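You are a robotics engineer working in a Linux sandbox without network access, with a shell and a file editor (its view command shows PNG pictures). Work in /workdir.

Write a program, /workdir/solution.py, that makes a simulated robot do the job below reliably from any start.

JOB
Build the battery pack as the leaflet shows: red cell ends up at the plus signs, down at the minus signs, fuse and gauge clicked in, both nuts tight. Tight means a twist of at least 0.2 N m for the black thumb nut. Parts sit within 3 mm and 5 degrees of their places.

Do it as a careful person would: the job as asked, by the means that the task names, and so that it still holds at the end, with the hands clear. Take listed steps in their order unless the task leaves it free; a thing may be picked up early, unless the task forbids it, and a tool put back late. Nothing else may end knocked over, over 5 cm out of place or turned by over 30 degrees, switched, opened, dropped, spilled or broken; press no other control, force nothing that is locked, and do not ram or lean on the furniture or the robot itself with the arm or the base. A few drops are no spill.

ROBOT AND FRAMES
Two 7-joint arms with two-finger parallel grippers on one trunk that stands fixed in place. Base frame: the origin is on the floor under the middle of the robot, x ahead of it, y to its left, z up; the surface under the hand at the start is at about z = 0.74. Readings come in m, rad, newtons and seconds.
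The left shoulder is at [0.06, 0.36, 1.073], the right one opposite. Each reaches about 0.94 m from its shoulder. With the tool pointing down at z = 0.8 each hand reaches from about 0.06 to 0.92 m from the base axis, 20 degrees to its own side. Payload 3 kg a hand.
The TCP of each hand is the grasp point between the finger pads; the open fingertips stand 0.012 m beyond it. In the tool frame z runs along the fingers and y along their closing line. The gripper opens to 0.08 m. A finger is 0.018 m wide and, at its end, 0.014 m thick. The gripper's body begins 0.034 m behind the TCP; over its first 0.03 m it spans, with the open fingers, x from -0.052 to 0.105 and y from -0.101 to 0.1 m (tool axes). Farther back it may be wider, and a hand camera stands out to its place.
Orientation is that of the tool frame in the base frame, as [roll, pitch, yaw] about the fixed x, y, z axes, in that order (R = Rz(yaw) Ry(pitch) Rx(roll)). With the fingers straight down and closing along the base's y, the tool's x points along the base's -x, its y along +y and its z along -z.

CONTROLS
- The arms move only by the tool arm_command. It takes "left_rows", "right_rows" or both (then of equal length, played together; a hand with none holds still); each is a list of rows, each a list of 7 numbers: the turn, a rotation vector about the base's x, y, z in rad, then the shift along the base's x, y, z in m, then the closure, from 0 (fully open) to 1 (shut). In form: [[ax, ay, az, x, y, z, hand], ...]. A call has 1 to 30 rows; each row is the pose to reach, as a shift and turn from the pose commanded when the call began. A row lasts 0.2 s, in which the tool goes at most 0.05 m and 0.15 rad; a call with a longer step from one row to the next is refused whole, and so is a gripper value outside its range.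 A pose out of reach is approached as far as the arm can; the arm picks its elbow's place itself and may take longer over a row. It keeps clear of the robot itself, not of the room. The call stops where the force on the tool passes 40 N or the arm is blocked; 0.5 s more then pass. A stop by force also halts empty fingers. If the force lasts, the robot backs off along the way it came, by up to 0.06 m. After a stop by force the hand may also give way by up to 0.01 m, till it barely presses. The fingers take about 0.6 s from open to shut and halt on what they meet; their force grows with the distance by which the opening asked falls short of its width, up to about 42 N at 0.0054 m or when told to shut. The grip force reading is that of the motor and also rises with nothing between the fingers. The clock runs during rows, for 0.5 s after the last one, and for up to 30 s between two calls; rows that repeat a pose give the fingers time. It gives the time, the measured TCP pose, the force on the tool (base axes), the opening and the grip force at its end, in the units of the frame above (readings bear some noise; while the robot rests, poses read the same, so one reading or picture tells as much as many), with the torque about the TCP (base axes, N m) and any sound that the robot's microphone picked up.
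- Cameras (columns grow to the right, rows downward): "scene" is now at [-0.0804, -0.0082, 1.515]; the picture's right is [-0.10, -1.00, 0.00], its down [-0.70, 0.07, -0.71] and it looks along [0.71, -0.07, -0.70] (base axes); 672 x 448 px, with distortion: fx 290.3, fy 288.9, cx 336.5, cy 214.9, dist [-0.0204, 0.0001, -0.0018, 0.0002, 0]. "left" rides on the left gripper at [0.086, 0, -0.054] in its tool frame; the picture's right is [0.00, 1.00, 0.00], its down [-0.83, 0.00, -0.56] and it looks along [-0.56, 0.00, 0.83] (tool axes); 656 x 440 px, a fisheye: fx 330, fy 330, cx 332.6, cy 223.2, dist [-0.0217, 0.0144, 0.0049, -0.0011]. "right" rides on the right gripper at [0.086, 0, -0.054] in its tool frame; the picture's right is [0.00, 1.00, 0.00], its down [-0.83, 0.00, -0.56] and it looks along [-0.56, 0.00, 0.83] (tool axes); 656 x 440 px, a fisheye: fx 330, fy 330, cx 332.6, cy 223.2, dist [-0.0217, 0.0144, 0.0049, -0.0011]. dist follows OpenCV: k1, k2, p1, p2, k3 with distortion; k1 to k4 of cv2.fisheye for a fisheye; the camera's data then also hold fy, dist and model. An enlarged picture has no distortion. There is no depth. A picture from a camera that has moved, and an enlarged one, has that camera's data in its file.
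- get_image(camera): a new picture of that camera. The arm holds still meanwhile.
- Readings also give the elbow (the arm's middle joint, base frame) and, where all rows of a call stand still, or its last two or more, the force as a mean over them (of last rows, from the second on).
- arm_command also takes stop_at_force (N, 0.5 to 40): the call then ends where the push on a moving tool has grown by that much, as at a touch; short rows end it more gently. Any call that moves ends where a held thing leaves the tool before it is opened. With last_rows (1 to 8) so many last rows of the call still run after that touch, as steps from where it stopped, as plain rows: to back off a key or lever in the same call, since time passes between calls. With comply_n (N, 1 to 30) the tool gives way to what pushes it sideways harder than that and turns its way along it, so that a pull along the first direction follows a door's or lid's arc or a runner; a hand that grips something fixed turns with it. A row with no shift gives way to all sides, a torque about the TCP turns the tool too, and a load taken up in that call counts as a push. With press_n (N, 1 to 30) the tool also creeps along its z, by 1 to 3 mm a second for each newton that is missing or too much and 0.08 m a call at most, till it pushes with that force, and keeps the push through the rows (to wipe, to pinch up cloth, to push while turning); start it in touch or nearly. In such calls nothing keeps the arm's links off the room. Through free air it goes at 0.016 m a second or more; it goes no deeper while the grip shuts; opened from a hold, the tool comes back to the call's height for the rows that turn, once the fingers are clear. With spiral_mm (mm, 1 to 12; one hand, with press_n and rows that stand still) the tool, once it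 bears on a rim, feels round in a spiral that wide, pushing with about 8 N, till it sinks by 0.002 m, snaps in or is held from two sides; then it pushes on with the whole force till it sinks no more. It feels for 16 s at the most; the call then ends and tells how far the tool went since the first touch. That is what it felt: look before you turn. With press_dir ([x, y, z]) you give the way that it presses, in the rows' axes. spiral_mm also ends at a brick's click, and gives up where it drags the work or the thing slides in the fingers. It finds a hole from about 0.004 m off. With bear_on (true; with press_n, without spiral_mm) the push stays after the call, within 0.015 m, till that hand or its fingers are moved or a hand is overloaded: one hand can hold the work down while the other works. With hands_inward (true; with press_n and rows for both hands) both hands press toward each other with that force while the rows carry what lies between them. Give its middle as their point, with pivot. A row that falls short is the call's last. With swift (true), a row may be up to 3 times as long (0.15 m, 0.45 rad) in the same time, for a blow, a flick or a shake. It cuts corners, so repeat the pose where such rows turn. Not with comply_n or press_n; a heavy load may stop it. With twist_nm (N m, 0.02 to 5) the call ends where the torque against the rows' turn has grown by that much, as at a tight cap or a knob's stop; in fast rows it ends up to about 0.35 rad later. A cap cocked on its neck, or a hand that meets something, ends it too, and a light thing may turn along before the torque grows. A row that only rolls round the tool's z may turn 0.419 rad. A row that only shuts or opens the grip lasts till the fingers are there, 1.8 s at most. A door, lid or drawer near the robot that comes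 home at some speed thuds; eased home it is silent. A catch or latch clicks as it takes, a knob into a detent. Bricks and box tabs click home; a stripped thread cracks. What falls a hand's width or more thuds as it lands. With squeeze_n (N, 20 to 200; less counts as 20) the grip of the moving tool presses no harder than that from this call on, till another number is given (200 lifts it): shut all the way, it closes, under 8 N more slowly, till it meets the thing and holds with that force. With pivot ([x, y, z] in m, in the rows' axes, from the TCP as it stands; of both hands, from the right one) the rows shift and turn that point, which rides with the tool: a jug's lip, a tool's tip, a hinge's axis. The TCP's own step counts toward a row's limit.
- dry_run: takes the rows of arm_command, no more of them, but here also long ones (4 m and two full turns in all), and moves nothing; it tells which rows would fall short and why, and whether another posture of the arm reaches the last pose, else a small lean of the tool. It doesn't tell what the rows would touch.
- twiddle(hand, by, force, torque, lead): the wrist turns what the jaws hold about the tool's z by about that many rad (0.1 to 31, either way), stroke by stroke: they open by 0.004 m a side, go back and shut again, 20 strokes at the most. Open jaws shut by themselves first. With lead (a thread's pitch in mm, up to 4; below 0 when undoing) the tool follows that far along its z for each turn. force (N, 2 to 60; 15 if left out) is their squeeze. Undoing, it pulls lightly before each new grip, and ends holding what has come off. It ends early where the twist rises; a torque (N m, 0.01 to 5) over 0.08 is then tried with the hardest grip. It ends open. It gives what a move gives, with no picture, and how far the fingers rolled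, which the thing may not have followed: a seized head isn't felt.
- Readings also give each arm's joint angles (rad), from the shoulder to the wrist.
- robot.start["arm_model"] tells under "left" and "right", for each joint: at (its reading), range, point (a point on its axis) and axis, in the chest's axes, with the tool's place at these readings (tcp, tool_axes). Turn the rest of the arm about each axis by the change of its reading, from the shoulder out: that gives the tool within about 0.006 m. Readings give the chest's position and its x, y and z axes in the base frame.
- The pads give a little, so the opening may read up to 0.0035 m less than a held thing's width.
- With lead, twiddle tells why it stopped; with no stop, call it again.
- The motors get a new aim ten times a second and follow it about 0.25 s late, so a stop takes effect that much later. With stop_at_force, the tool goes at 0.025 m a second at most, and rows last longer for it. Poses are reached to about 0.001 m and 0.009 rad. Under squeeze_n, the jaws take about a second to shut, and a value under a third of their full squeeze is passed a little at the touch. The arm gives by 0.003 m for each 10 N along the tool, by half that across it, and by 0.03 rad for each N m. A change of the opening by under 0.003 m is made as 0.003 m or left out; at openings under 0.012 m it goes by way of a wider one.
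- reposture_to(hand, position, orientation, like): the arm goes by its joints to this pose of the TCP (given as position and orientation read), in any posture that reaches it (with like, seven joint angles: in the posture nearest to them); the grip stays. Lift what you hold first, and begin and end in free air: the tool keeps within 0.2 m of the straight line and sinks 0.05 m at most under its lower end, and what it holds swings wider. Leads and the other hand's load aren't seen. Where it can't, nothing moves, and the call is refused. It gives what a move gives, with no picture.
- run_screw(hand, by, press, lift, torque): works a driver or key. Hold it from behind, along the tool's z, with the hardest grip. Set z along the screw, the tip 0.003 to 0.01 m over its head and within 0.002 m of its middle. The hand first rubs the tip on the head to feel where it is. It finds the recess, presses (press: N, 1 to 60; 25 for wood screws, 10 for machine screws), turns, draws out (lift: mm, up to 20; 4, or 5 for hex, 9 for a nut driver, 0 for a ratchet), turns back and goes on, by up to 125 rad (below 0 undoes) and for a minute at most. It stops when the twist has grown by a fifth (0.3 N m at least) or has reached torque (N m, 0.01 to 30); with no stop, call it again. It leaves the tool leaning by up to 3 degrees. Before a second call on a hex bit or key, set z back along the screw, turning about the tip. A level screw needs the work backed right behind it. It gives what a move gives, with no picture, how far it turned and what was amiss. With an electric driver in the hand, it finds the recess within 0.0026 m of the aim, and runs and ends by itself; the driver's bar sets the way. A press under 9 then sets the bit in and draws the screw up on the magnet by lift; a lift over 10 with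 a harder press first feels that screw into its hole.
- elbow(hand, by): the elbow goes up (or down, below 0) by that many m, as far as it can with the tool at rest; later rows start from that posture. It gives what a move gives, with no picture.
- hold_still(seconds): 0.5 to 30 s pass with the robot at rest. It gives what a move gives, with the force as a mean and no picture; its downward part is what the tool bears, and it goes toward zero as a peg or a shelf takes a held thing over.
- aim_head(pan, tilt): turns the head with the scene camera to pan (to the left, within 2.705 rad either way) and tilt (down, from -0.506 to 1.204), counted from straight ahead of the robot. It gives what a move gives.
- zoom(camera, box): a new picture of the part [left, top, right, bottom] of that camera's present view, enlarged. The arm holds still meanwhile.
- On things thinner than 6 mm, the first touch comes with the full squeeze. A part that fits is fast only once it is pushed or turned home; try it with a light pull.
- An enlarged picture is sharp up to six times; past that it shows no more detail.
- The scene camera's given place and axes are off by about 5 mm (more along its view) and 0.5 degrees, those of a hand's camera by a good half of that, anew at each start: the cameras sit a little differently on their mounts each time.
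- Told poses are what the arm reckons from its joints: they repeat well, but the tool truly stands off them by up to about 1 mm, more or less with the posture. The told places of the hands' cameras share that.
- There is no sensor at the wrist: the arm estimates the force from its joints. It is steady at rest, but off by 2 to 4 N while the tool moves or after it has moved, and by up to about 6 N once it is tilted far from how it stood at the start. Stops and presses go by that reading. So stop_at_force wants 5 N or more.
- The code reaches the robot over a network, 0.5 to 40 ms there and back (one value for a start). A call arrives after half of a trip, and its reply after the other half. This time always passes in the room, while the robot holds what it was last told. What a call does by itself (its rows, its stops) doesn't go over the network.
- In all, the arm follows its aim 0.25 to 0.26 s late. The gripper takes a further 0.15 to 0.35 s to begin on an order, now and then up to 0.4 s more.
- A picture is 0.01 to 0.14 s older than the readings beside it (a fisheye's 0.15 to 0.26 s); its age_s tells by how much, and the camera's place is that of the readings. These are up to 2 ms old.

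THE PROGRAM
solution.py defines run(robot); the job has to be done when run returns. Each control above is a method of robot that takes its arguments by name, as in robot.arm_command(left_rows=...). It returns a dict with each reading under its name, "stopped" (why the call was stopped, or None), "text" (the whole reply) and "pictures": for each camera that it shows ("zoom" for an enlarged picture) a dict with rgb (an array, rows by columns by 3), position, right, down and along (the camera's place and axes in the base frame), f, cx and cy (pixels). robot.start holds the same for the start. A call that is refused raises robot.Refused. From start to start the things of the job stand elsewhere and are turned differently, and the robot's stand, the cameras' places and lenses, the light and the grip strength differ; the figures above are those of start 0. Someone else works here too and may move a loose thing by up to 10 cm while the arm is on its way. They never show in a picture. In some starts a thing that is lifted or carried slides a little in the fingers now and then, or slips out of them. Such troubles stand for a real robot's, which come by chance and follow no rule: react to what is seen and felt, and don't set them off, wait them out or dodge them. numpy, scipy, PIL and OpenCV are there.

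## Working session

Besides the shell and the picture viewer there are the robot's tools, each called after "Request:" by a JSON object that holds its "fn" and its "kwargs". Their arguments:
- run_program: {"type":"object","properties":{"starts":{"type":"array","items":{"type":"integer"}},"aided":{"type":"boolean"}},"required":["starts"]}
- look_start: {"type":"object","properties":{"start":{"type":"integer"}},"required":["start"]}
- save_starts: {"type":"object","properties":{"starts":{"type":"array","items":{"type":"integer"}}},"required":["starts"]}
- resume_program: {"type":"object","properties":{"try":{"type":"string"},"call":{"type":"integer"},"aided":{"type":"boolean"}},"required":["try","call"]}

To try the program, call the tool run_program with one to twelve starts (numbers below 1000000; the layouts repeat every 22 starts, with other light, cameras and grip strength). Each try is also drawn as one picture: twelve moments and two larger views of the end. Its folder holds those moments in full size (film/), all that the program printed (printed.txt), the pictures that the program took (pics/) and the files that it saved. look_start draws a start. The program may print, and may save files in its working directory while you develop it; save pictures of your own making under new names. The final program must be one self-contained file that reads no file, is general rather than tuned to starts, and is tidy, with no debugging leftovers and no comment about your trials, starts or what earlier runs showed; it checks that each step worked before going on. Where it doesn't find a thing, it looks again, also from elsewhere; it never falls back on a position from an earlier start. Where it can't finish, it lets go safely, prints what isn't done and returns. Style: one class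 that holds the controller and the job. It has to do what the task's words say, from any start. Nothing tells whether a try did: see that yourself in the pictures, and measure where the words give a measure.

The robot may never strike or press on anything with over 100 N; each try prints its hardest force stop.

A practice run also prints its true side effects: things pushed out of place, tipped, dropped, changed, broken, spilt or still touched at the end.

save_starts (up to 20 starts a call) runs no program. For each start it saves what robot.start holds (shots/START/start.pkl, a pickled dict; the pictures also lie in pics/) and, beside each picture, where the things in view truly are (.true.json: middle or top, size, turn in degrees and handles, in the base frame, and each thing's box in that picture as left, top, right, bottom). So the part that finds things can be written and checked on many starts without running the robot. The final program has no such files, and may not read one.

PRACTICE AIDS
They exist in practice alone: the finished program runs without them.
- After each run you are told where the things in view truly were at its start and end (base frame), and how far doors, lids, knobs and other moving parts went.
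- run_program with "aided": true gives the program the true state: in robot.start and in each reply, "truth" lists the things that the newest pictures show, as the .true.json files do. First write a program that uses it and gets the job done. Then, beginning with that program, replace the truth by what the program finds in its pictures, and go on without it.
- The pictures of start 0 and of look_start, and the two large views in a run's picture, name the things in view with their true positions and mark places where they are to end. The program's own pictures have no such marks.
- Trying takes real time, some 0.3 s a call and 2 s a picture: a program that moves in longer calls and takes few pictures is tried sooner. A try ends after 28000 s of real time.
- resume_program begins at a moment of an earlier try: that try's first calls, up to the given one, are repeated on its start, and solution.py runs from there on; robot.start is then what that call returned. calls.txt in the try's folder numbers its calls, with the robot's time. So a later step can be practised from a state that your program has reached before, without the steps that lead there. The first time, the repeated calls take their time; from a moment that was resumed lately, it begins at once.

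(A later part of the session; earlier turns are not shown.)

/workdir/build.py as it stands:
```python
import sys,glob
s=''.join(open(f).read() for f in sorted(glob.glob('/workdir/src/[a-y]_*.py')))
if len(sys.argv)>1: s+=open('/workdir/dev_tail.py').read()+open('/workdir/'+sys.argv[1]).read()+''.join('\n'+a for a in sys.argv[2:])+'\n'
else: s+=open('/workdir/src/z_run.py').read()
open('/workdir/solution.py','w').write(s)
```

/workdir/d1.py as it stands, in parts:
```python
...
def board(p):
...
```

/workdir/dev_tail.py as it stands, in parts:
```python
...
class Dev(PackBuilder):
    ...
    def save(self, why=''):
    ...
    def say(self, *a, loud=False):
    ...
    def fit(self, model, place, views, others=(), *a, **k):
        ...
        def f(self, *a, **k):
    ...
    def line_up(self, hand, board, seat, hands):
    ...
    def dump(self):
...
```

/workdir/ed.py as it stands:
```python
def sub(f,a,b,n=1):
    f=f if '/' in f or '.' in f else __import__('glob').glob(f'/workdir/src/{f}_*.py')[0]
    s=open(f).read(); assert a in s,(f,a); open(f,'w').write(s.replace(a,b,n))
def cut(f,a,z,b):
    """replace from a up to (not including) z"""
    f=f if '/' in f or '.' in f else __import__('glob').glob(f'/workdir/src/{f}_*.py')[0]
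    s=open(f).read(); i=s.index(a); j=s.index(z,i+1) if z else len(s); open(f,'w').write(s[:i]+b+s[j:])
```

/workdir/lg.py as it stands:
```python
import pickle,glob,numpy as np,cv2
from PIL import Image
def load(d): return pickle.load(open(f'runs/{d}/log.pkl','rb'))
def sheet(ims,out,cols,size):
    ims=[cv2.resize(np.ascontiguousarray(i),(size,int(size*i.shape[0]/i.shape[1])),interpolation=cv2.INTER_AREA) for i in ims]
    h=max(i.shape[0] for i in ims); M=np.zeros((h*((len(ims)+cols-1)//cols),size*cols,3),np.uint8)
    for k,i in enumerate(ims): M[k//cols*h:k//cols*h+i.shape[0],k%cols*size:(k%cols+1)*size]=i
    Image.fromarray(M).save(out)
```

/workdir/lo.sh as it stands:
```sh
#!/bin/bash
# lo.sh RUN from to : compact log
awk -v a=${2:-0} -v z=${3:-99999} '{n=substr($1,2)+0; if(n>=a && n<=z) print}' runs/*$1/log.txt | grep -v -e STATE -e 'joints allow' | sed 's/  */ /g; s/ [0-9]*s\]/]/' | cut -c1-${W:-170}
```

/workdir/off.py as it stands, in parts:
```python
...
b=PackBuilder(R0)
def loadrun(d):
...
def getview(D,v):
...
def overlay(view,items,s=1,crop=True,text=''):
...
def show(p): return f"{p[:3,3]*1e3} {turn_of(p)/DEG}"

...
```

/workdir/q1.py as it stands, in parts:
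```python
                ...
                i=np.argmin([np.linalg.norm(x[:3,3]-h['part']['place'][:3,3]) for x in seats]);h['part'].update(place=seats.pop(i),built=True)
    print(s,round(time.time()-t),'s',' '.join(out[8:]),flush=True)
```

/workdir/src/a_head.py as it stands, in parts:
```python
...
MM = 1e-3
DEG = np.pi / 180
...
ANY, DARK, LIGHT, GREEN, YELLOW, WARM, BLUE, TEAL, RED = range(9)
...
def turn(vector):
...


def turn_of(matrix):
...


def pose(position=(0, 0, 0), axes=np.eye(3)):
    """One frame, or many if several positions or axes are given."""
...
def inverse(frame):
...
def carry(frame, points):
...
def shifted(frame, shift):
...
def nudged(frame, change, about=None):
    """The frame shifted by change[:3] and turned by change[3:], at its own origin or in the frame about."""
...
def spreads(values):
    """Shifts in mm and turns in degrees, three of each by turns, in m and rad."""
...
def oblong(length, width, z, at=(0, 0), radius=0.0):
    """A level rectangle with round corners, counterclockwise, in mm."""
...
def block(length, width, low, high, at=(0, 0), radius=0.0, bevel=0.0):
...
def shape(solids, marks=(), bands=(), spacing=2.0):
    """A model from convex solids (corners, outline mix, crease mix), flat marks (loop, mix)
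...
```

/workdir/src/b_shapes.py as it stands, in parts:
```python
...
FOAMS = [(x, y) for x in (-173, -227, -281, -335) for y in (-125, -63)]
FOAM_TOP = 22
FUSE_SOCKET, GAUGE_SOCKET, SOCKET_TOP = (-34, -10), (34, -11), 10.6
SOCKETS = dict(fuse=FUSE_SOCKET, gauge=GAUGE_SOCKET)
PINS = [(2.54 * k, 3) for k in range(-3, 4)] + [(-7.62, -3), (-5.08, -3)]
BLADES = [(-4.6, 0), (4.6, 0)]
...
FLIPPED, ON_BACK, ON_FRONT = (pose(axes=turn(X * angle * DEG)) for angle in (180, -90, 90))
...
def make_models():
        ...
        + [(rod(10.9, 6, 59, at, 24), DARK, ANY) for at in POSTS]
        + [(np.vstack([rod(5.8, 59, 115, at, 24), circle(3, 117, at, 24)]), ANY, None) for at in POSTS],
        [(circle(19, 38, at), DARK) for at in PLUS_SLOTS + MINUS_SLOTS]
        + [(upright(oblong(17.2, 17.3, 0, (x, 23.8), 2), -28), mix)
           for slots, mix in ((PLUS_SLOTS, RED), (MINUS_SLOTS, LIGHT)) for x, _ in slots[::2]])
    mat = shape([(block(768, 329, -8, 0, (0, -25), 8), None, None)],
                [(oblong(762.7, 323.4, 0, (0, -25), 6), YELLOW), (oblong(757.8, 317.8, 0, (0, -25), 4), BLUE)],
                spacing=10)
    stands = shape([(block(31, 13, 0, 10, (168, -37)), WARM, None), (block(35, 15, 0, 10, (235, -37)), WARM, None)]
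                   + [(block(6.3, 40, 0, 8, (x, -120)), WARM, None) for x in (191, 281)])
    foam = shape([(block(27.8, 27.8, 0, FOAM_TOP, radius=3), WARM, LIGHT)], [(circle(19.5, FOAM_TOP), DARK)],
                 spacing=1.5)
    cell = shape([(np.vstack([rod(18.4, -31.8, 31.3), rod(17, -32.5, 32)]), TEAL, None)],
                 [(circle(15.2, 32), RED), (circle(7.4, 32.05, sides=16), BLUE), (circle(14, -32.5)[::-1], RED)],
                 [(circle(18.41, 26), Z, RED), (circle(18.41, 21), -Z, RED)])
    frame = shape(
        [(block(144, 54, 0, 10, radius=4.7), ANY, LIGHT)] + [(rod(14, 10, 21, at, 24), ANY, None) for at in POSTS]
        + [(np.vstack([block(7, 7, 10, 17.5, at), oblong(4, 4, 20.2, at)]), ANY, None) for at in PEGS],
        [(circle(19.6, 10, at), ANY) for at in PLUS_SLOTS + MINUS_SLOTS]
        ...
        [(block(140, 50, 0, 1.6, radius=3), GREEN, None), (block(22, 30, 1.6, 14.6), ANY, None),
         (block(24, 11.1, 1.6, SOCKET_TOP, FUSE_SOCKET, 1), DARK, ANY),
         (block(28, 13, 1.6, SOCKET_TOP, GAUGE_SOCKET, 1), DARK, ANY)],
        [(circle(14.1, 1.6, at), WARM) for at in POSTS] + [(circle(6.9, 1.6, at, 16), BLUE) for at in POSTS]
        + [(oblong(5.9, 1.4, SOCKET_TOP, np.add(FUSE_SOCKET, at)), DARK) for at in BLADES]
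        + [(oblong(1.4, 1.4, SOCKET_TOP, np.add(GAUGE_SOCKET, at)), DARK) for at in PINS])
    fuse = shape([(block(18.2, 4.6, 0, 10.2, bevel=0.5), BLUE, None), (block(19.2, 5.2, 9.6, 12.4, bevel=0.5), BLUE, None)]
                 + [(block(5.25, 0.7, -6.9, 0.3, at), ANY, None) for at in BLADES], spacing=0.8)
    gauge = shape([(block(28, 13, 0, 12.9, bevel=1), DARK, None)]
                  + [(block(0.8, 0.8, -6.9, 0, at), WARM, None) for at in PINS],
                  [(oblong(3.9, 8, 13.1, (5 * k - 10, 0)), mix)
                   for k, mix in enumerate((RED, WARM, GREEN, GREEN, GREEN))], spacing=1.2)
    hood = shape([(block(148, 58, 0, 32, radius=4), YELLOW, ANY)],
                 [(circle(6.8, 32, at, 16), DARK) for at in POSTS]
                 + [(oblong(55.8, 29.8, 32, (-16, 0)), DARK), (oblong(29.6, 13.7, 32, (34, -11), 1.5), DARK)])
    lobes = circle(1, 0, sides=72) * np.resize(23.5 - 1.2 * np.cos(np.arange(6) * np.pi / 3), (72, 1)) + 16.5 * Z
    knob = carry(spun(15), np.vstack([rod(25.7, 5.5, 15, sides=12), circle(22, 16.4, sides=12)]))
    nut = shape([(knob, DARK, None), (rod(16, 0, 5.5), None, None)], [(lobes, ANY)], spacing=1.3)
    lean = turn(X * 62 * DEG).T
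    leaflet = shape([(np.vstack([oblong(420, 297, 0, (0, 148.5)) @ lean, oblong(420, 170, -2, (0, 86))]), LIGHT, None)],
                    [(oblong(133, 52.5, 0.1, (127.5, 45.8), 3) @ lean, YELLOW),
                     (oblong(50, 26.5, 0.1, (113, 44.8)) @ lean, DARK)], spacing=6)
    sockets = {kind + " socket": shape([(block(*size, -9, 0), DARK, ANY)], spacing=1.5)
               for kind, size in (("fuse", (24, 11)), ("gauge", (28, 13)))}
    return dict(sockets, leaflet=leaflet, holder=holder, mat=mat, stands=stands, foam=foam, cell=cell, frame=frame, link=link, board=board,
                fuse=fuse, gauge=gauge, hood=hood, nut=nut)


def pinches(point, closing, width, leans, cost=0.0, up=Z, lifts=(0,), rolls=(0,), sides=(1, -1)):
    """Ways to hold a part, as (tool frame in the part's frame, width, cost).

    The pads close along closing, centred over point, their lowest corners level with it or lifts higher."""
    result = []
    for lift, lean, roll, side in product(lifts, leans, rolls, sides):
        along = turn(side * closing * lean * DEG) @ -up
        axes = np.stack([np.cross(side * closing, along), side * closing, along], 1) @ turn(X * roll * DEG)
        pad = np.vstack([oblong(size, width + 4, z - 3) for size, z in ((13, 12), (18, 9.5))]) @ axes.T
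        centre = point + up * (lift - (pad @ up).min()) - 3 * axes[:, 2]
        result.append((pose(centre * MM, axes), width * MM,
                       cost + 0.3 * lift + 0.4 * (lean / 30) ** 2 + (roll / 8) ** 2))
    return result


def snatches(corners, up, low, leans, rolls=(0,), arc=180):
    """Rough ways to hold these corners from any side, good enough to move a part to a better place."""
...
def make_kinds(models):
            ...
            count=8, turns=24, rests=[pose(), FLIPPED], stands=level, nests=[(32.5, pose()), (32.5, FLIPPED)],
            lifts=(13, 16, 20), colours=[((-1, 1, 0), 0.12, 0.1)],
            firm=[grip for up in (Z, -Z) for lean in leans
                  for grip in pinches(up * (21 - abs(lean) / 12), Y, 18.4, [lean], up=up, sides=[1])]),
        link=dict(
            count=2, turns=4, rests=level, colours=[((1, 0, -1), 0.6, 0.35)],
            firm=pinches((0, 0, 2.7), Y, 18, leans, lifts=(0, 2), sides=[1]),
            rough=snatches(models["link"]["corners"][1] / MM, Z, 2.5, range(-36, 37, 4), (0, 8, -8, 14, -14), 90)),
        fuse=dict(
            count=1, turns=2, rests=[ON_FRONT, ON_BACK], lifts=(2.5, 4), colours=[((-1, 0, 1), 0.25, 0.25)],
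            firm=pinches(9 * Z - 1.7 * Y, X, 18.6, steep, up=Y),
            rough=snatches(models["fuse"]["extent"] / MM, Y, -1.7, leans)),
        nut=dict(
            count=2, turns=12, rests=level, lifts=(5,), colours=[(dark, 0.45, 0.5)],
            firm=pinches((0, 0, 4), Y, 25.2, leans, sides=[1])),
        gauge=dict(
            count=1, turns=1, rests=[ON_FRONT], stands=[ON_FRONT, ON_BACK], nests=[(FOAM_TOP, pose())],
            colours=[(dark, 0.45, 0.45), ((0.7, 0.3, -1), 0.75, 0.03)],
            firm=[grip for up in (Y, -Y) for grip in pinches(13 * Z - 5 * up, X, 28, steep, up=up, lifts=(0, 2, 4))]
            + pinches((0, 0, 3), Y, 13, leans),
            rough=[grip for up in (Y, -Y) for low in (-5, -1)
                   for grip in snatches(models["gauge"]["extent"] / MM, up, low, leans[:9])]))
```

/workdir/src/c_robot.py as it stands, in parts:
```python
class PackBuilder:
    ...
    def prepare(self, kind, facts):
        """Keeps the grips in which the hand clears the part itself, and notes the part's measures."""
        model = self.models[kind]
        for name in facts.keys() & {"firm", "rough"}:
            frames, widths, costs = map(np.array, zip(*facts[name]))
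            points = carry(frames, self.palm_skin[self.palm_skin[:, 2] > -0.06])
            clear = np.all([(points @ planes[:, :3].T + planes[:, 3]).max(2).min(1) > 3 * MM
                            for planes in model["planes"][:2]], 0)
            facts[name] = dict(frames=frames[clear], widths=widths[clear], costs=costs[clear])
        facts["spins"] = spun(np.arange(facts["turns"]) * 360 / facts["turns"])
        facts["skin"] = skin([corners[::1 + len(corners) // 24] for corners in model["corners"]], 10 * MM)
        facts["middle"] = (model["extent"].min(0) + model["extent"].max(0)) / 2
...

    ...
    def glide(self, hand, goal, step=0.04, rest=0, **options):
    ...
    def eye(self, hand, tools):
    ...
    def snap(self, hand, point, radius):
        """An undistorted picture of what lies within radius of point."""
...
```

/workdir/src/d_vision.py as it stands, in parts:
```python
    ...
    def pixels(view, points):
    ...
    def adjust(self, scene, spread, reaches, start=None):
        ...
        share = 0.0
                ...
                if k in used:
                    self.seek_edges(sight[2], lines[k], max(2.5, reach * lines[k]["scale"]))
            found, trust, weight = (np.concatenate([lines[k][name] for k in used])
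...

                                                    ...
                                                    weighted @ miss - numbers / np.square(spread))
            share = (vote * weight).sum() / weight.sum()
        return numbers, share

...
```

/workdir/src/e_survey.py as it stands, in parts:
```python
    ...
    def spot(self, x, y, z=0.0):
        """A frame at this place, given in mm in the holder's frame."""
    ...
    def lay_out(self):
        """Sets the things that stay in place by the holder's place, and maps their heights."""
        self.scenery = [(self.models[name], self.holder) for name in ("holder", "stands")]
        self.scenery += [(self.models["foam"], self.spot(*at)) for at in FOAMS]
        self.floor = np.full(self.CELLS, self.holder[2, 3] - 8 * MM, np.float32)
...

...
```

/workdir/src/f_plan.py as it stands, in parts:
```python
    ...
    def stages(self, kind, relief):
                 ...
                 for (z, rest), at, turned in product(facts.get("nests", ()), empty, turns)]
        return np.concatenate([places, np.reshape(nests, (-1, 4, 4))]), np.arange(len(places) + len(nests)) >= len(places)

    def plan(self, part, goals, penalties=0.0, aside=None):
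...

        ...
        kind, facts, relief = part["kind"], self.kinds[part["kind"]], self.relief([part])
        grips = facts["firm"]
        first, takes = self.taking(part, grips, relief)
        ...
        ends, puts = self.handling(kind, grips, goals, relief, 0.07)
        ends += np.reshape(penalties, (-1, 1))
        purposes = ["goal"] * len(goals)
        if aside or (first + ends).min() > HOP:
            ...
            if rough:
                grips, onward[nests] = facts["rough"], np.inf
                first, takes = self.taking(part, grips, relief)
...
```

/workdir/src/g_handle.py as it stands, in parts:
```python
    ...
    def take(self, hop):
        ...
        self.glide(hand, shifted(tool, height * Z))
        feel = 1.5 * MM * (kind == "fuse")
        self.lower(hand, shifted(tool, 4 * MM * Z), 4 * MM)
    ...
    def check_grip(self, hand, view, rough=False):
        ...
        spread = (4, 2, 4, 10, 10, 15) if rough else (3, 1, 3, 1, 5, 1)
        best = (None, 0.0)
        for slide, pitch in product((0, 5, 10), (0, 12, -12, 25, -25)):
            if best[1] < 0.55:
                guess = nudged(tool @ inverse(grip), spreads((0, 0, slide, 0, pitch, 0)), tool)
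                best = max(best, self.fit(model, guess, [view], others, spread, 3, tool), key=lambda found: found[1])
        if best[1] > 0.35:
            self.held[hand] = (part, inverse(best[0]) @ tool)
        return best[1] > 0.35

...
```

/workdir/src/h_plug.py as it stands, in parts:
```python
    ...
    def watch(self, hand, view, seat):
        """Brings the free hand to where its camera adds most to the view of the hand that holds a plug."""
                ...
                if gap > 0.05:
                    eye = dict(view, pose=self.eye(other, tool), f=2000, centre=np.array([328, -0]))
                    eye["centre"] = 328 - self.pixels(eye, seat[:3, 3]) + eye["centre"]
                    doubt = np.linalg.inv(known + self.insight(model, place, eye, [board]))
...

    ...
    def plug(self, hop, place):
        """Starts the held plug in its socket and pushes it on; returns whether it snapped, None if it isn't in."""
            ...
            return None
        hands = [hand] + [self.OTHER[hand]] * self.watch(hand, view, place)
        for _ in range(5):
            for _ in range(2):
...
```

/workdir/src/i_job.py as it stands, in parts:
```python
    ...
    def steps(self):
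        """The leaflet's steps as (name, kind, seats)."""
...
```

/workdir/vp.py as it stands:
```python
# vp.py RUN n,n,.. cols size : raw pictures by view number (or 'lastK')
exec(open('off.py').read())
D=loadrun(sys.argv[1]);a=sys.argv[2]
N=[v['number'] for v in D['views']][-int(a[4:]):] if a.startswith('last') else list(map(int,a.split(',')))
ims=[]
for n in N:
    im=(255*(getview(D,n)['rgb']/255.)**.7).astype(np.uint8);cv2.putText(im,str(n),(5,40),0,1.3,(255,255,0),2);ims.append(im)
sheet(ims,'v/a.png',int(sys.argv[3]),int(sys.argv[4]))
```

View /workdir/v/a.png

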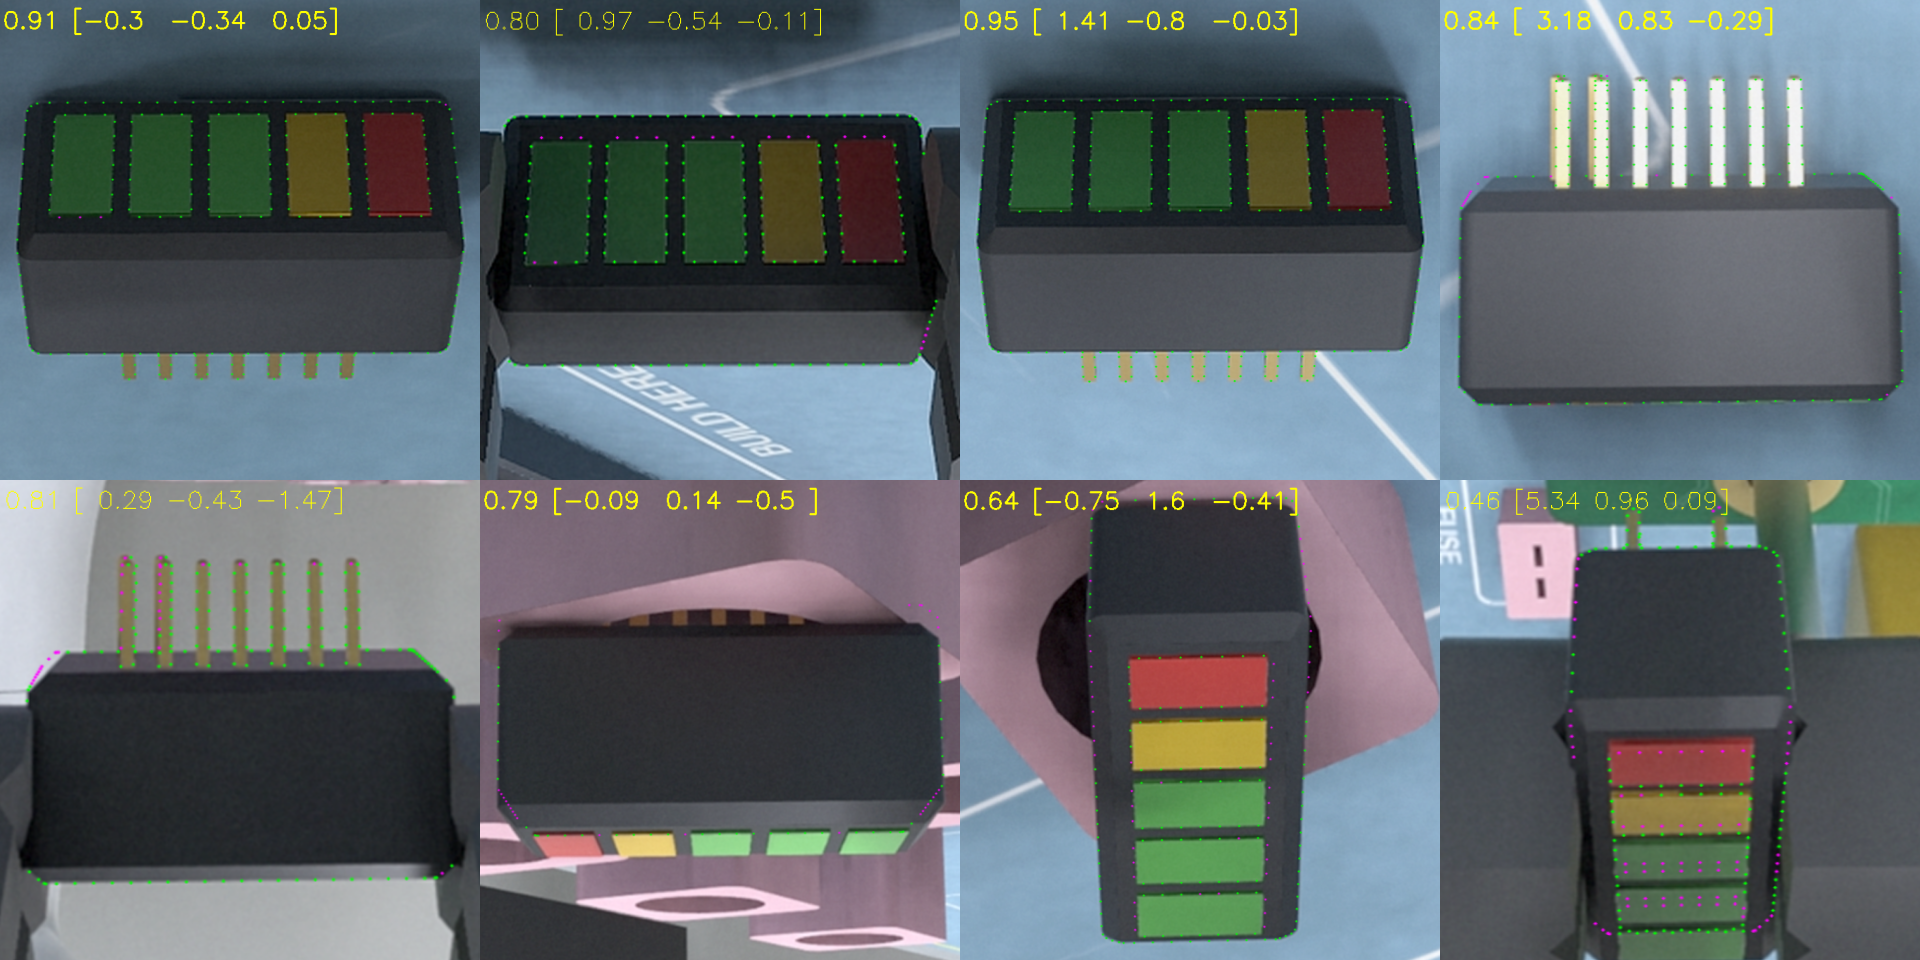

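```bash
cd /workdir && export OMP_NUM_THREADS=1 && python - <<'EOF'
from ed import *
cut('b','    gauge = shape(','    hood = shape(','''    case = np.vstack([oblong(28 - 2 * inset, 12.9 - 2 * inset, z, radius=0.3 if inset else 0.9)
                      for inset, z in ((1.2, 0), (0, 1.2), (0, 11.7), (1.2, 12.9))])
    gauge = shape([(case, DARK, None)] + [(block(0.8, 0.8, -6.9, 0.3, at), ANY, None) for at in PINS],
                  [(oblong(3.9, 8.2, 13.1, (5 * k - 10, 0)), mix)
                   for k, mix in enumerate((RED, WARM, GREEN, GREEN, GREEN))], spacing=1.2)
''')
EOF
cat > p7.py <<'EOF'
exec(open('off.py').read())
D=loadrun('019_start8');f=[f for f in D['fits'] if f['view']==[245] and f['kind']=='gauge'][0]
v=getview(D,245);m=b.models['gauge'];tool=v['tool'];R=[]
print(show(inverse(tool)@f['start']))
for dx,dz,pitch in product((-4,-2,0,2,4),(-4,-2,0,2,4),(0,8,-8)):
    g=nudged(f['start'],spreads((dx,0,dz,0,pitch,0)),tool)
    p,s=b.fit(m,g,[v],[],(3,1,3,1,5,1),3,tool);R.append((s,p,(dx,dz,pitch)))
R.sort(key=lambda r:-r[0])
for s,p,k in R[:12]: print(round(s,2),k,show(inverse(tool)@p))
sheet([overlay(v,[(m,p)],2) for p in (f['start'],R[0][1])]+[overlay(getview(D,247),[(m,getview(D,247)['tool']@inverse(tool)@R[0][1])],2)],'v/a.png',3,600)
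EOF
python p7.py
```

```text
[ 0.32 -0.   15.28] [   0.  -179.9    0. ]
0.54 (4, -4, 8) [ 1.71 -0.45 13.26] [   0.05 -179.64   -1.44]
0.54 (-4, 2, -8) [ 1.58 -0.45 13.33] [  -0.13 -179.71   -1.38]
0.54 (-4, 0, -8) [ 1.59 -0.45 13.32] [  -0.12 -179.71   -1.38]
0.54 (-4, 0, 0) [ 1.61 -0.45 13.31] [  -0.09 -179.69   -1.39]
0.54 (2, -2, 0) [ 1.67 -0.45 13.28] [  -0.01 -179.67   -1.41]
0.54 (-2, 0, 0) [ 1.63 -0.45 13.3 ] [  -0.08 -179.68   -1.39]
0.54 (4, -4, -8) [ 1.68 -0.45 13.27] [  -0.01 -179.68   -1.41]
0.54 (-2, 0, -8) [ 1.62 -0.45 13.31] [  -0.09 -179.7    -1.39]
0.54 (4, -4, 0) [ 1.69 -0.45 13.26] [   0.01 -179.67   -1.42]
0.54 (0, -2, -8) [ 1.64 -0.45 13.3 ] [  -0.06 -179.69   -1.4 ]
0.54 (2, -4, 0) [ 1.68 -0.45 13.27] [  -0.02 -179.67   -1.4 ]
0.54 (0, 0, -8) [ 1.63 -0.45 13.3 ] [  -0.08 -179.69   -1.39]
```

View /workdir/v/a.png

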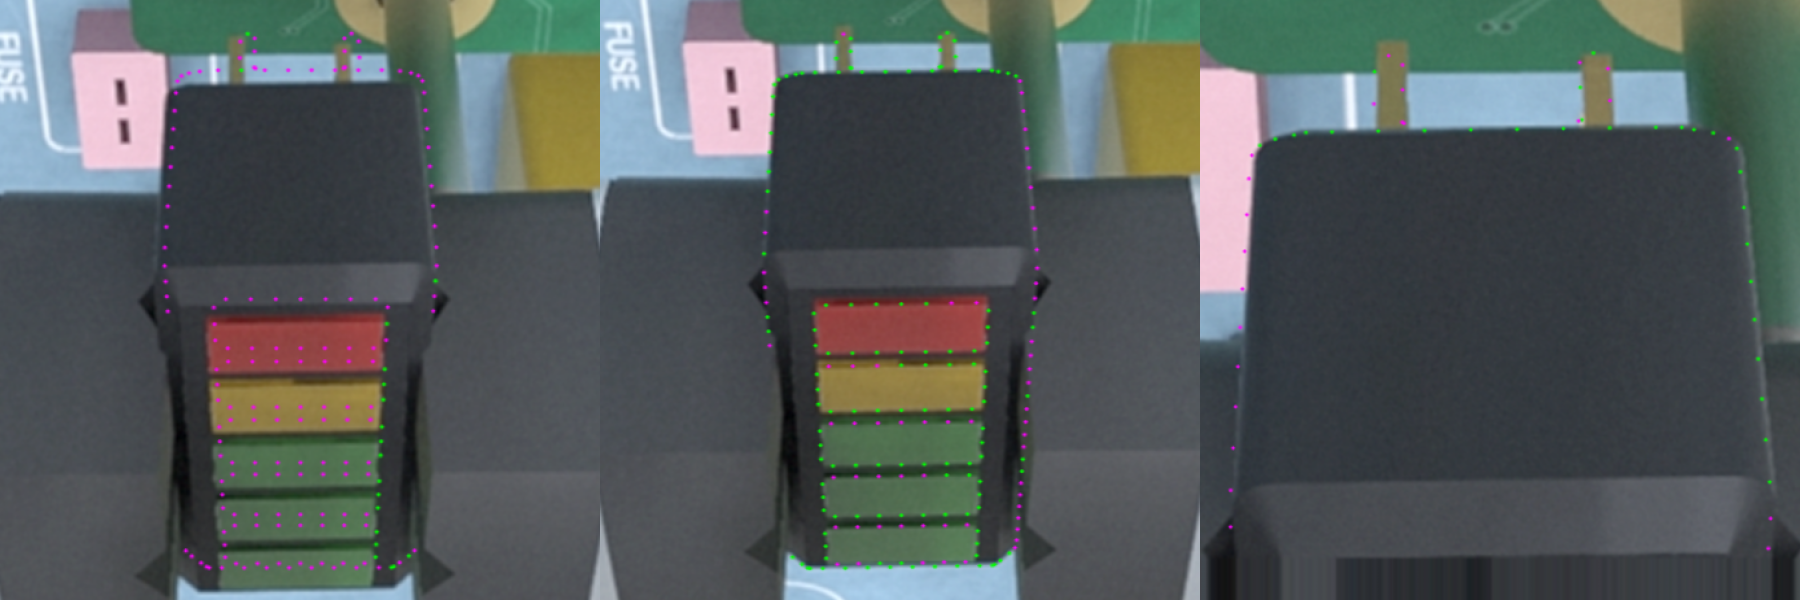

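```bash
cd /workdir && export OMP_NUM_THREADS=1 && python - <<'EOF'
from ed import *
sub('d','''            share = (vote * weight).sum() / weight.sum()
''','''            votes = trust * np.maximum(0, 1 - (misses / np.maximum(limit, 0.35 * MM * scale)[:, None]) ** 2) ** 2
            share = votes.max(1) @ weight / weight.sum()
''')
sub('d','max(2.5, reach * lines[k]["scale"])','max(2.5, max(reach, 0.35 * MM) * lines[k]["scale"])')
cut('g','        best = (None, 0.0)','        if best[1] > 0.35:','''        best = (None, 0.0)
        for pitch, slide, aside in product((0, 12, -12, 25, -25), (0, -2, 2, 5, 10), (0, 2.5, -2.5)):
            if best[1] < 0.62 and not (pitch and aside):
                guess = nudged(tool @ inverse(grip), spreads((aside, 0, slide, 0, pitch, 0)), tool)
                place, share = self.fit(model, guess, [view], others, spread, 3, tool)
                share -= 0.3 * np.linalg.norm(turn_of(inverse(place) @ tool @ inverse(grip)))
                best = max(best, (place, share), key=lambda found: found[1])
''')
sub('h','''        hands = [hand] + [self.OTHER[hand]] * self.watch(hand, view, place)
''','''        self.line_up(hand, board, board["place"] @ socket, [hand])
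        self.glide(hand, shifted(board["place"] @ socket @ self.held[hand][1], 12 * MM * Z), 0.01, rest=2)
        hands = [hand] + [self.OTHER[hand]] * self.watch(hand, self.snap(hand, place[:3, 3], 0.03), place)
''')
sub('h','''centre=np.array([328, -0]))
                    eye["centre"] = 328 - self.pixels(eye, seat[:3, 3]) + eye["centre"]''','''centre=np.zeros(2))
                    eye["centre"] = 328 - self.pixels(eye, seat[:3, 3])''')
EOF
cat > t9.py <<'EOF'
def run(robot):
    b=Dev(robot,'/workdir/runs/019_start8/state243.pkl')
    try:
        name,kind,seats=b.steps()[6]
        hand='left';part=b.held[hand][0];place=seats[0]
        b.say('plug',b.plug(dict(hand=hand,part=part),place))
        b.snap('left',place[:3,3],0.028);b.snap('right',place[:3,3],0.028)
        b.save('in')
    except Exception: traceback.print_exc()
    b.dump()
EOF
python build.py t9.py
```

```text
(no output)
```

Request:
{"fn": "resume_program", "kwargs": {"try": "019_start8", "call": 243}}

```text
start 8: the program ran to its end; ended at 497 s after 33 calls; force stops 0; side effects: pack gauge is still touched; picture: runs/020_start8/film.png
truly, at the start (base frame, m): pack cell middle [0.488, 0.271, 0.78], turned 107.0 degrees; pack cell middle [0.55, 0.231, 0.78], turned -90.0 degrees; pack cell middle [0.55, 0.177, 0.78], turned -90.0 degrees; pack cell middle [0.566, 0.097, 0.78], turned 4.0 degrees; pack cell middle [0.612, 0.285, 0.78], turned -90.0 degrees; pack cell middle [0.612, 0.231, 0.78], turned -90.0 degrees; pack cell middle [0.637, 0.164, 0.78], turned 173.0 degrees; pack cell middle [0.612, 0.123, 0.78], turned -90.0 degrees; cell frame middle [0.708, 0.204, 0.758], turned -90.0 degrees; link plate middle [0.585, 0.033, 0.753], turned -42.0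 degrees; link plate middle [0.756, 0.071, 0.753], turned -91.0 degrees; protection board middle [0.532, -0.405, 0.758], turned 68.0 degrees; pack hood middle [0.728, -0.285, 0.764], turned -90.0 degrees; pack fuse middle [0.65, -0.25, 0.751], turned 49.0 degrees; gauge module middle [0.702, -0.393, 0.754], turned 70.0 degrees; black thumb nut middle [0.627, -0.329, 0.756], turned 28.0 degrees
truly, at the end (base frame, m): pack cell middle [0.664, -0.014, 0.786], turned 92.0 degrees; pack cell middle [0.687, -0.085, 0.786], turned -104.0 degrees; pack cell middle [0.664, -0.038, 0.786], turned -105.0 degrees; pack cell middle [0.687, -0.062, 0.786], turned -11.0 degrees; pack cell middle [0.664, -0.086, 0.786], turned -60.0 degrees; pack cell middle [0.687, -0.014, 0.786], turned -135.0 degrees; pack cell middle [0.664, -0.062, 0.786], turned 159.0 degrees; pack cell middle [0.687, -0.038, 0.786], turned -105.0 degrees; cell frame middle [0.675, -0.05, 0.818], turned 90.0 degrees; link plate middle [0.675, -0.026, 0.824], turned 90.0 degrees; link plate middle [0.675, -0.074, 0.824], turned -90.0 degrees; protection board middle [0.676, -0.049, 0.836], turned -90.0 degrees; pack hood middle [0.728, -0.285, 0.764], turned -90.0 degrees; pack fuse middle [0.65, -0.25, 0.751], turned 49.0 degrees; gauge module middle [0.665, -0.083, 0.842], turned -90.0 degrees; black thumb nut middle [0.627, -0.329, 0.756], turned 28.0 degrees
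```

```bash
cd /workdir && export OMP_NUM_THREADS=1 && ./lo.sh 020_start8 225 300 | tail -60 && python vp.py 020_start8 last8 4 400
```

```text
[245] fit gauge v 245 0.55 moved [-0.5 0.6 0.5] [5.4 0.7 0.1]
[245] fit gauge v 245 0.34 moved [-0.5 -2.2 -0.7] [-3.4 0.4 0.1]
[245] fit gauge v 245 0.60 moved [-0.5 3.7 2.3] [0.2 0.8 0.1]
[245] fit gauge v 245 0.60 moved [-0.4 1.2 0.3] [0.2 0.8 0.1]
[245] fit gauge v 245 0.60 moved [-0.4 -1.3 0.3] [0.2 0.8 0.1]
[245] fit gauge v 245 0.60 moved [-0.4 3.7 0.3] [0.2 0.8 0.1]
[245] fit gauge v 245 0.35 moved [-0.5 0.2 1.2] [-3.4 0.4 0.1]
[245] fit gauge v 245 0.33 moved [-0.7 -1.7 -0.2] [ 6.2 0.5 -0.6]
[245] fit gauge v 245 0.55 moved [-0.5 3.1 2.5] [5.4 0.7 0.1]
[245] fit gauge v 245 0.20 moved [-0.5 0.1 1.5] [-0.6 0.6 0.5]
[245] fit gauge v 245 0.23 moved [-0.1 3.3 2.6] [8. 0.7 0.5]
[245] fit gauge v 245 0.33 moved [-0.7 3.3 2.8] [ 6.3 0.6 -0.6]
[245] fit gauge v 245 0.18 moved [-0.4 5.5 4.5] [12.3 0.4 0.1]
[245] fit gauge v 245 0.16 moved [-0.6 1.7 1.9] [-2.3 0.6 0.4]
[245] fit gauge v 245 0.15 moved [-1.1 -0.4 1. ] [-7.9 0.5 -0.5]
[245] fit gauge v 245 0.46 moved [-0.4 -1.6 -1.1] [1.5 0.7 0.5]
[245] fit gauge v 245 0.55 moved [-0.5 -2.5 -1.9] [-6.5 0.7 0.1]
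[245] fit gauge v 245 0.34 moved [-0.7 -2.3 -0.6] [-5.7 0.6 -0.6]
[245] fit gauge v 245 0.35 moved [-0.5 -0.9 1.6] [4.9 0.5 0.2]
[245] fit gauge v 245 0.15 moved [-0.4 1.4 0.7] [ 8.7 -0.2 0.3]
[245] fit gauge v 245 0.60 moved [-0.5 4.4 2. ] [12.1 0.8 0.1]
[245] fit gauge v 245 0.33 moved [-0.1 0.8 1.1] [0.7 0.1 0.8]
[245] fit gauge v 245 0.33 moved [-0.4 2.1 1.9] [0.6 0.4 0.4]
[245] fit gauge v 245 0.17 moved [-0.1 3.6 0.8] [1.4 0.3 1.2]
[245] fit gauge v 245 0.15 moved [-0.5 5.7 3.9] [1. 0.4 0.3]
[245] fit gauge v 245 0.47 moved [0.3 1.1 0. ] [-1. -0.4 1.1]
[245] fit gauge v 245 0.46 moved [-0.4 -4.9 -4.3] [-11.6 0.6 0.5]
[245] fit gauge v 245 0.66 moved [-0.4 -4.1 -1.7] [-3.9 0.6 0.7]
[245] fit gauge v 245 0.46 moved [-0.4 -2.6 -1.1] [-2.1 0.6 0.6]
[245] fit gauge v 245 0.32 moved [-0.4 -1.3 1.1] [0.5 0.3 0.7]
[245] fit gauge v 245 0.33 moved [-0.1 4.3 3.5] [-1.8 0.3 1.3]
[245] fit gauge v 245 0.33 moved [-0.2 4.6 1.6] [-0.7 0.4 0.9]
[245] fit gauge v 245 0.26 moved [ 0.2 -4.9 -3.8] [ 6.2 0.2 -0.9]
[245] fit gauge v 245 0.29 moved [-0.4 4.4 3.2] [4.5 0.4 0.5]
[245] fit gauge v 245 0.19 moved [-0.3 7.2 4.7] [5.1 0.5 1.2]
[246] line_up 0.90 tip [-0.2 -0.2 29.5] [-0.5 0.4 0.2] values [-1.1 -0.5 -0.7 -0.3 0.2 0.2 -0. -0.8 -0.6 -0.2 0.5 0.1 0. 0. 0. 0. 0. 0. ]
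[251] line_up 0.71 tip [-0.3 0.4 5.2] [ 0.7 -0.4 0.1] values [-0.1 -0.7 0.1 -0. -0.1 -0.1 -0.1 0.2 -0.1 -0.7 -0.5 -0.1 0.9 1.2 1.2 0.3 -0. -0.1]
[254] line_up 0.70 tip [ 0.3 -0.1 3.3] [0.4 0.3 0.3] values [ 0.5 0.8 -0. 0.1 -0.1 0. 0.5 0.1 0.2 0.1 -0.4 0.3 0.1 0.5 1.4 0.3 0.1 -0.1]
[256] fed 9.20 [ 0.2 -0.1 9.2] F [0.6 0.5 1.2]
[257] fed 8.40 [ 0.3 -0.1 8.2] F [0.8 0.2 1. ]
[258] fed 7.60 [ 0.3 -0.1 8.2] F [0.7 0.3 0.9]
[259] fed 6.80 [0.3 0. 7.7] F [0.6 0.5 1.6]
[260] fed 6.00 [-0.5 -0.4 7.1] F [ 1. -0.3 2.8]
[261] fed 5.20 [-0.4 0.3 6.6] F [1.2 0.2 3.6]
[262] fed 4.40 [-0.3 0.1 6.1] F [ 1.2 -0.1 5.1]
[263] fed 3.60 [0.3 0.1 5.9] F [ 1.2 -0.6 5.5]
[264] fed 2.80 [0.4 0.1 5.7] F [ 0.7 -1.2 7. ]
[265] fed 2.00 [0.4 0.1 5.7] F [ 0.8 -1.1 6.8]
[266] fed 1.20 [ 0.4 -0.2 5.4] F [ 2.1 -2.2 8.6]
[267] fed 0.40 [0.6 0.4 4.9] F [ 0.7 -3.7 11. ]
[268] fed -0.40 [0.6 0.3 4.9] F [ 1.3 -2.5 10.8]
[269] fed -1.20 [0.5 0.3 4.7] F [ 2.7 -3.2 11.4]
[270] fed -2.00 [0.3 0. 4.2] F [ 2.3 -2.7 11.9]
[271] fed -2.80 [0.3 0. 4.2] F [ 2.3 -2.7 11.9]
[272] fed -3.60 [0.4 0.8 3.2] F [ 1.8 -3.5 12. ]
[273] fed -4.40 [0.4 0.8 3.2] F [ 2. -3.3 11.7]
[274] reply: None {'heard': 'snap'}
[274] fed -5.20 [-0.2 0.9 -0.2] F [ 3.9 -2.8 19.9]
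[274] plug True
```

View /workdir/v/a.png

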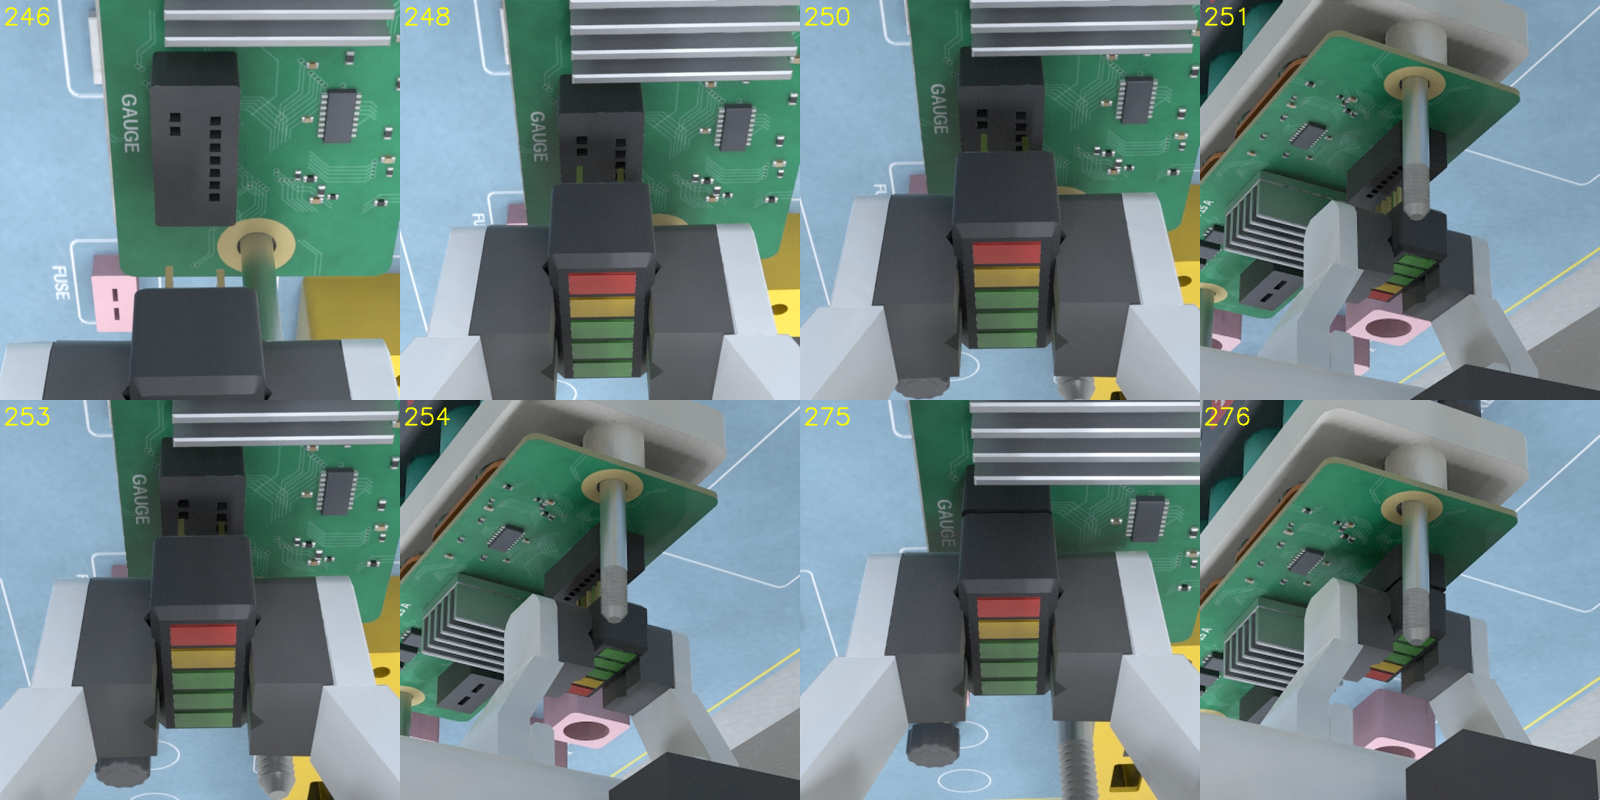

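```bash
cd /workdir && export OMP_NUM_THREADS=1 && python - <<'EOF'
from ed import *
sub('b','FOAM_TOP = 22\n','FOAM_TOP = 22\nFUSE_STAND = (168, -37, 10)\n')
sub('b','''    stands = shape([(block(31, 13, 0, 10, (168, -37)), WARM, None), (block(35, 15, 0, 10, (235, -37)), WARM, None)]
                   + [(block(6.3, 40, 0, 8, (x, -120)), WARM, None) for x in (191, 281)])
''','''    stand = shape([(block(31, 13, -10, 0), WARM, None)], [(oblong(6.6, 1.7, 0, at), DARK) for at in BLADES], spacing=1)
    rails = shape([(block(35, 15, 0, 10, (235, -37)), WARM, None)]
                  + [(block(6.3, 40, 0, 8, (x, -120)), WARM, None) for x in (191, 281)])
''')
cut('b','    sockets = {kind','def pinches','''    socket = shape([(block(26, 12, -9, 0), DARK, ANY)], spacing=1.5)
    return dict(leaflet=leaflet, holder=holder, mat=mat, stand=stand, rails=rails, foam=foam, socket=socket, cell=cell,
                frame=frame, link=link, board=board, fuse=fuse, gauge=gauge, hood=hood, nut=nut)


''')
cut('b','        fuse=dict(','        nut=dict(','''        fuse=dict(
            count=1, turns=2, rests=[ON_FRONT, ON_BACK], colours=[((-1, 0, 1), 0.25, 0.25)],
            firm=pinches((0, 0, 2.5), Y, 5, leans[:9], sides=[1]),
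            weak=pinches(9 * Z - 1.7 * Y, X, 18.6, np.outer((1, -1), (0, 15, 30, 34, 40, 46, 50, 53)).ravel(), up=Y),
            rough=snatches(models["fuse"]["extent"] / MM, Y, -1.7, leans)),
''')
sub('b','''            firm=[grip for up in (Y, -Y) for grip in pinches(13 * Z - 5 * up, X, 28, steep, up=up, lifts=(0, 2, 4))]
            + pinches((0, 0, 3), Y, 13, leans),''','''            firm=pinches((0, 0, 3), Y, 13, leans[:9]),
            weak=[grip for up in (Y, -Y) for grip in pinches(13 * Z - 5 * up, X, 28, steep, up=up, lifts=(0, 2, 4))],''')
cut('c','        for name in facts.keys() & {"firm", "rough"}:','        facts["spins"]','''        ways = dict(grips=facts["firm"] + facts.get("weak", []), snatches=facts.get("rough"))
        for name in (name for name in ways if ways[name]):
            frames, widths, costs = map(np.array, zip(*ways[name]))
            points = carry(frames, self.palm_skin[self.palm_skin[:, 2] > -0.06])
            clear = np.all([(points @ planes[:, :3].T + planes[:, 3]).max(2).min(1) > 3 * MM
                            for planes in model["planes"][:2]], 0)
            facts[name] = dict(frames=frames[clear], widths=widths[clear], costs=costs[clear],
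                               weak=np.flatnonzero(clear) >= len(facts["firm"]))
''')
sub('f','grips = facts["firm"]','grips = facts["grips"]')
sub('f','grips, onward[nests] = facts["rough"], np.inf','grips, onward[nests] = facts["snatches"], np.inf')
sub('f','''        ends += np.reshape(penalties, (-1, 1))
''','''        ends += np.reshape(penalties, (-1, 1)) + np.where(grips["weak"], np.inf, 0)
''')
sub('f','''        return np.concatenate([places, np.reshape(nests''','''        if kind == "fuse":
            nests = [self.spot(*FUSE_STAND) @ pose(-4 * MM * Z, turn(X * tilt * DEG)) @ pose(7 * MM * Z)
                     for tilt in (0, 4, -4, 7, -7)]
        return np.concatenate([places, np.reshape(nests''')
sub('e','''        self.scenery = [(self.models[name], self.holder) for name in ("holder", "stands")]
''','''        self.scenery = [(self.models[name], self.holder) for name in ("holder", "rails")]
        self.scenery += [(self.models["stand"], self.spot(*FUSE_STAND))]
''')
sub('g','feel = 1.5 * MM * (kind == "fuse")','feel = 1.5 * MM * (kind == "fuse" and abs(place[2, 2]) < 0.5)')
cut('g','        for pitch, slide, aside in product(','        if best[1] > 0.35:','''        for pitch, slide, aside in product((0, 12, -12, 25, -25), (0, -2, 2, 5, 10), (0, 2.5, -2.5)):
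            if best[1] < (0.5 if pitch else 0.7) and not (pitch and aside):
                guess = nudged(tool @ inverse(grip), spreads((aside, 0, slide, 0, pitch, 0)), tool)
                place, share = self.fit(model, guess, [view], others, spread, 3, tool)
                share -= 0.3 * np.linalg.norm(turn_of(inverse(place) @ tool @ inverse(grip)))
                best = max(best, (place, share), key=lambda found: found[1])
''')
EOF
sed -i 's/print(s,round(time.time()-t)/print(s,round(time.time()-t)/' q1.py; time python q1.py 8 0 3
```

```text
8 12 s frL7/7(0.0) liL0/0(0.0) liL0/0(0.0) boR4/0(0.3) fuR0/0~>s(7.9) fuL34/49>n(4.6) fuR7/0(0.0) gaR30/30>s(9.5) gaR45/45>n(4.7) gaR7/7(0.3) hoR0/0(0.0) nuR0/0(0.0) nuR22/22(1.1)
0 17 s frL14/14(0.1) liL30/30(1.6) liL28/28~>s(4.4) liR0/0(0.2) boR19/22(1.1) fuL46/37>n(5.8) fuR16/14(0.2) gaR45/45>n(5.0) gaL22/22(0.6) hoR7/7(0.8) nuR0/0(0.0) nuR14/14(0.1)
3 12 s frL7/7(0.0) liL0/0(0.0) liL0/0(0.0) boR5/0(0.2) fuR0/0~>s(7.6) fuL34/49>n(4.6) fuR7/0(0.0) gaR0/0>s(7.5) gaL45/45>n(4.5) gaL0/0(0.0) hoR0/0(0.0) nuR0/0(0.0) nuR0/0(0.0)
real	0m44.252s
user	0m43.118s
sys	0m1.031s
```

```bash
cd /workdir && ls runs && ./lo.sh 009_start10 66 300 | tail -12; cat runs/009_start10/printed.txt | tail -12; tail -3 runs/009_start10/calls.txt | cut -c1-300; ls runs/009_start10 runs/009_start10/film
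```

```text
002_start0
003_start0
004_start1
004_start2
004_start3
004_start4
005_start0
005_start10
005_start5
005_start6
005_start7
005_start8
005_start9
006_start0
007_start0
007_start4
008_start1
008_start10
008_start2
008_start3
008_start5
008_start6
008_start7
008_start8
008_start9
009_start10
009_start8
010_start8
011_start8
012_start8
013_start8
014_start8
015_start8
016_start8
017_start8
018_start8
019_start8
020_start8
[69] fit cell v 69 0.61 moved [-4. 4.6 -0.9] [8.5 7.7 0.1]
[69] fit holder v 69 0.83 moved [ 0.3 -0.1 0.2] [ 0. -0.1 0. ]
[71] lower short -0.19 xy [ 0.2 -0.5] F [-1.3 -2. -0.3]
[72] jaws 26.25 -> 26.40
[74] fit cell v 74 0.62 moved [-0.5 1. -0.1] [0.4 0.2 0. ]
[74] ended [11.7 11.9 38.4] tilt 0.4 yaw 60.1 built
[74] HOP cell left goal cost 0.04 lean 7 7 from [ -99.6 -116.9 32.4] tilt 0.0 yaw 90.0 real 216
[76] fit cell v 76 0.56 moved [-0.7 0.4 -0. ] [-0. 0. 0.]
[78] lower short 0.41 xy [0. 0.2] F [-0.5 -2. 0.6]
[79] lower short 0.11 xy [-0.3 0. ] F [-0.8 -1.6 1.9]
[80] jaws 0.00 -> 17.20
[81] real 228.44
    if not self.take(hop) or not self.put(hop, place, self.support(hop, place)):
                                 ~~~~~~~~^^^^^^^^^^^^^^^^^^^^^^^^^^^^^^^^^^^^^^
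  File "solution.py", line 1205, in put
    view, height = self.hover(hand, place, 0.055 * (big and hop["purpose"] == "goal"))
                   ~~~~~~~~~~^^^^^^^^^^^^^^^^^^^^^^^^^^^^^^^^^^^^^^^^^^^^^^^^^^^^^^^^^
  File "solution.py", line 1176, in hover
    self.travel(hand, over @ grip)
    ~~~~~~~~~~~^^^^^^^^^^^^^^^^^^^
  File "solution.py", line 591, in travel
    raise RuntimeError(f"the {hand} hand was stopped on its way: {stop}")
RuntimeError: the left hand was stopped on its way: stopped in row 5 (left hand): the held thing left the tool; the commanded pose is now the measured one
real 228.44
79 159.0 s arm_command
80 160.1 s arm_command
81 161.6 s arm_command
runs/009_start10:
calls.txt
dump.pkl
film
film.png
log.txt
pics
printed.txt
solution.py
state47.pkl
state61.pkl
state74.pkl
state81.pkl

runs/009_start10/film:
00_0s.png
01_12s.png
02_27s.png
03_35s.png
04_47s.png
05_60s.png
06_96s.png
07_111s.png
08_127s.png
09_135s.png
10_150s.png
11_162s.png
```

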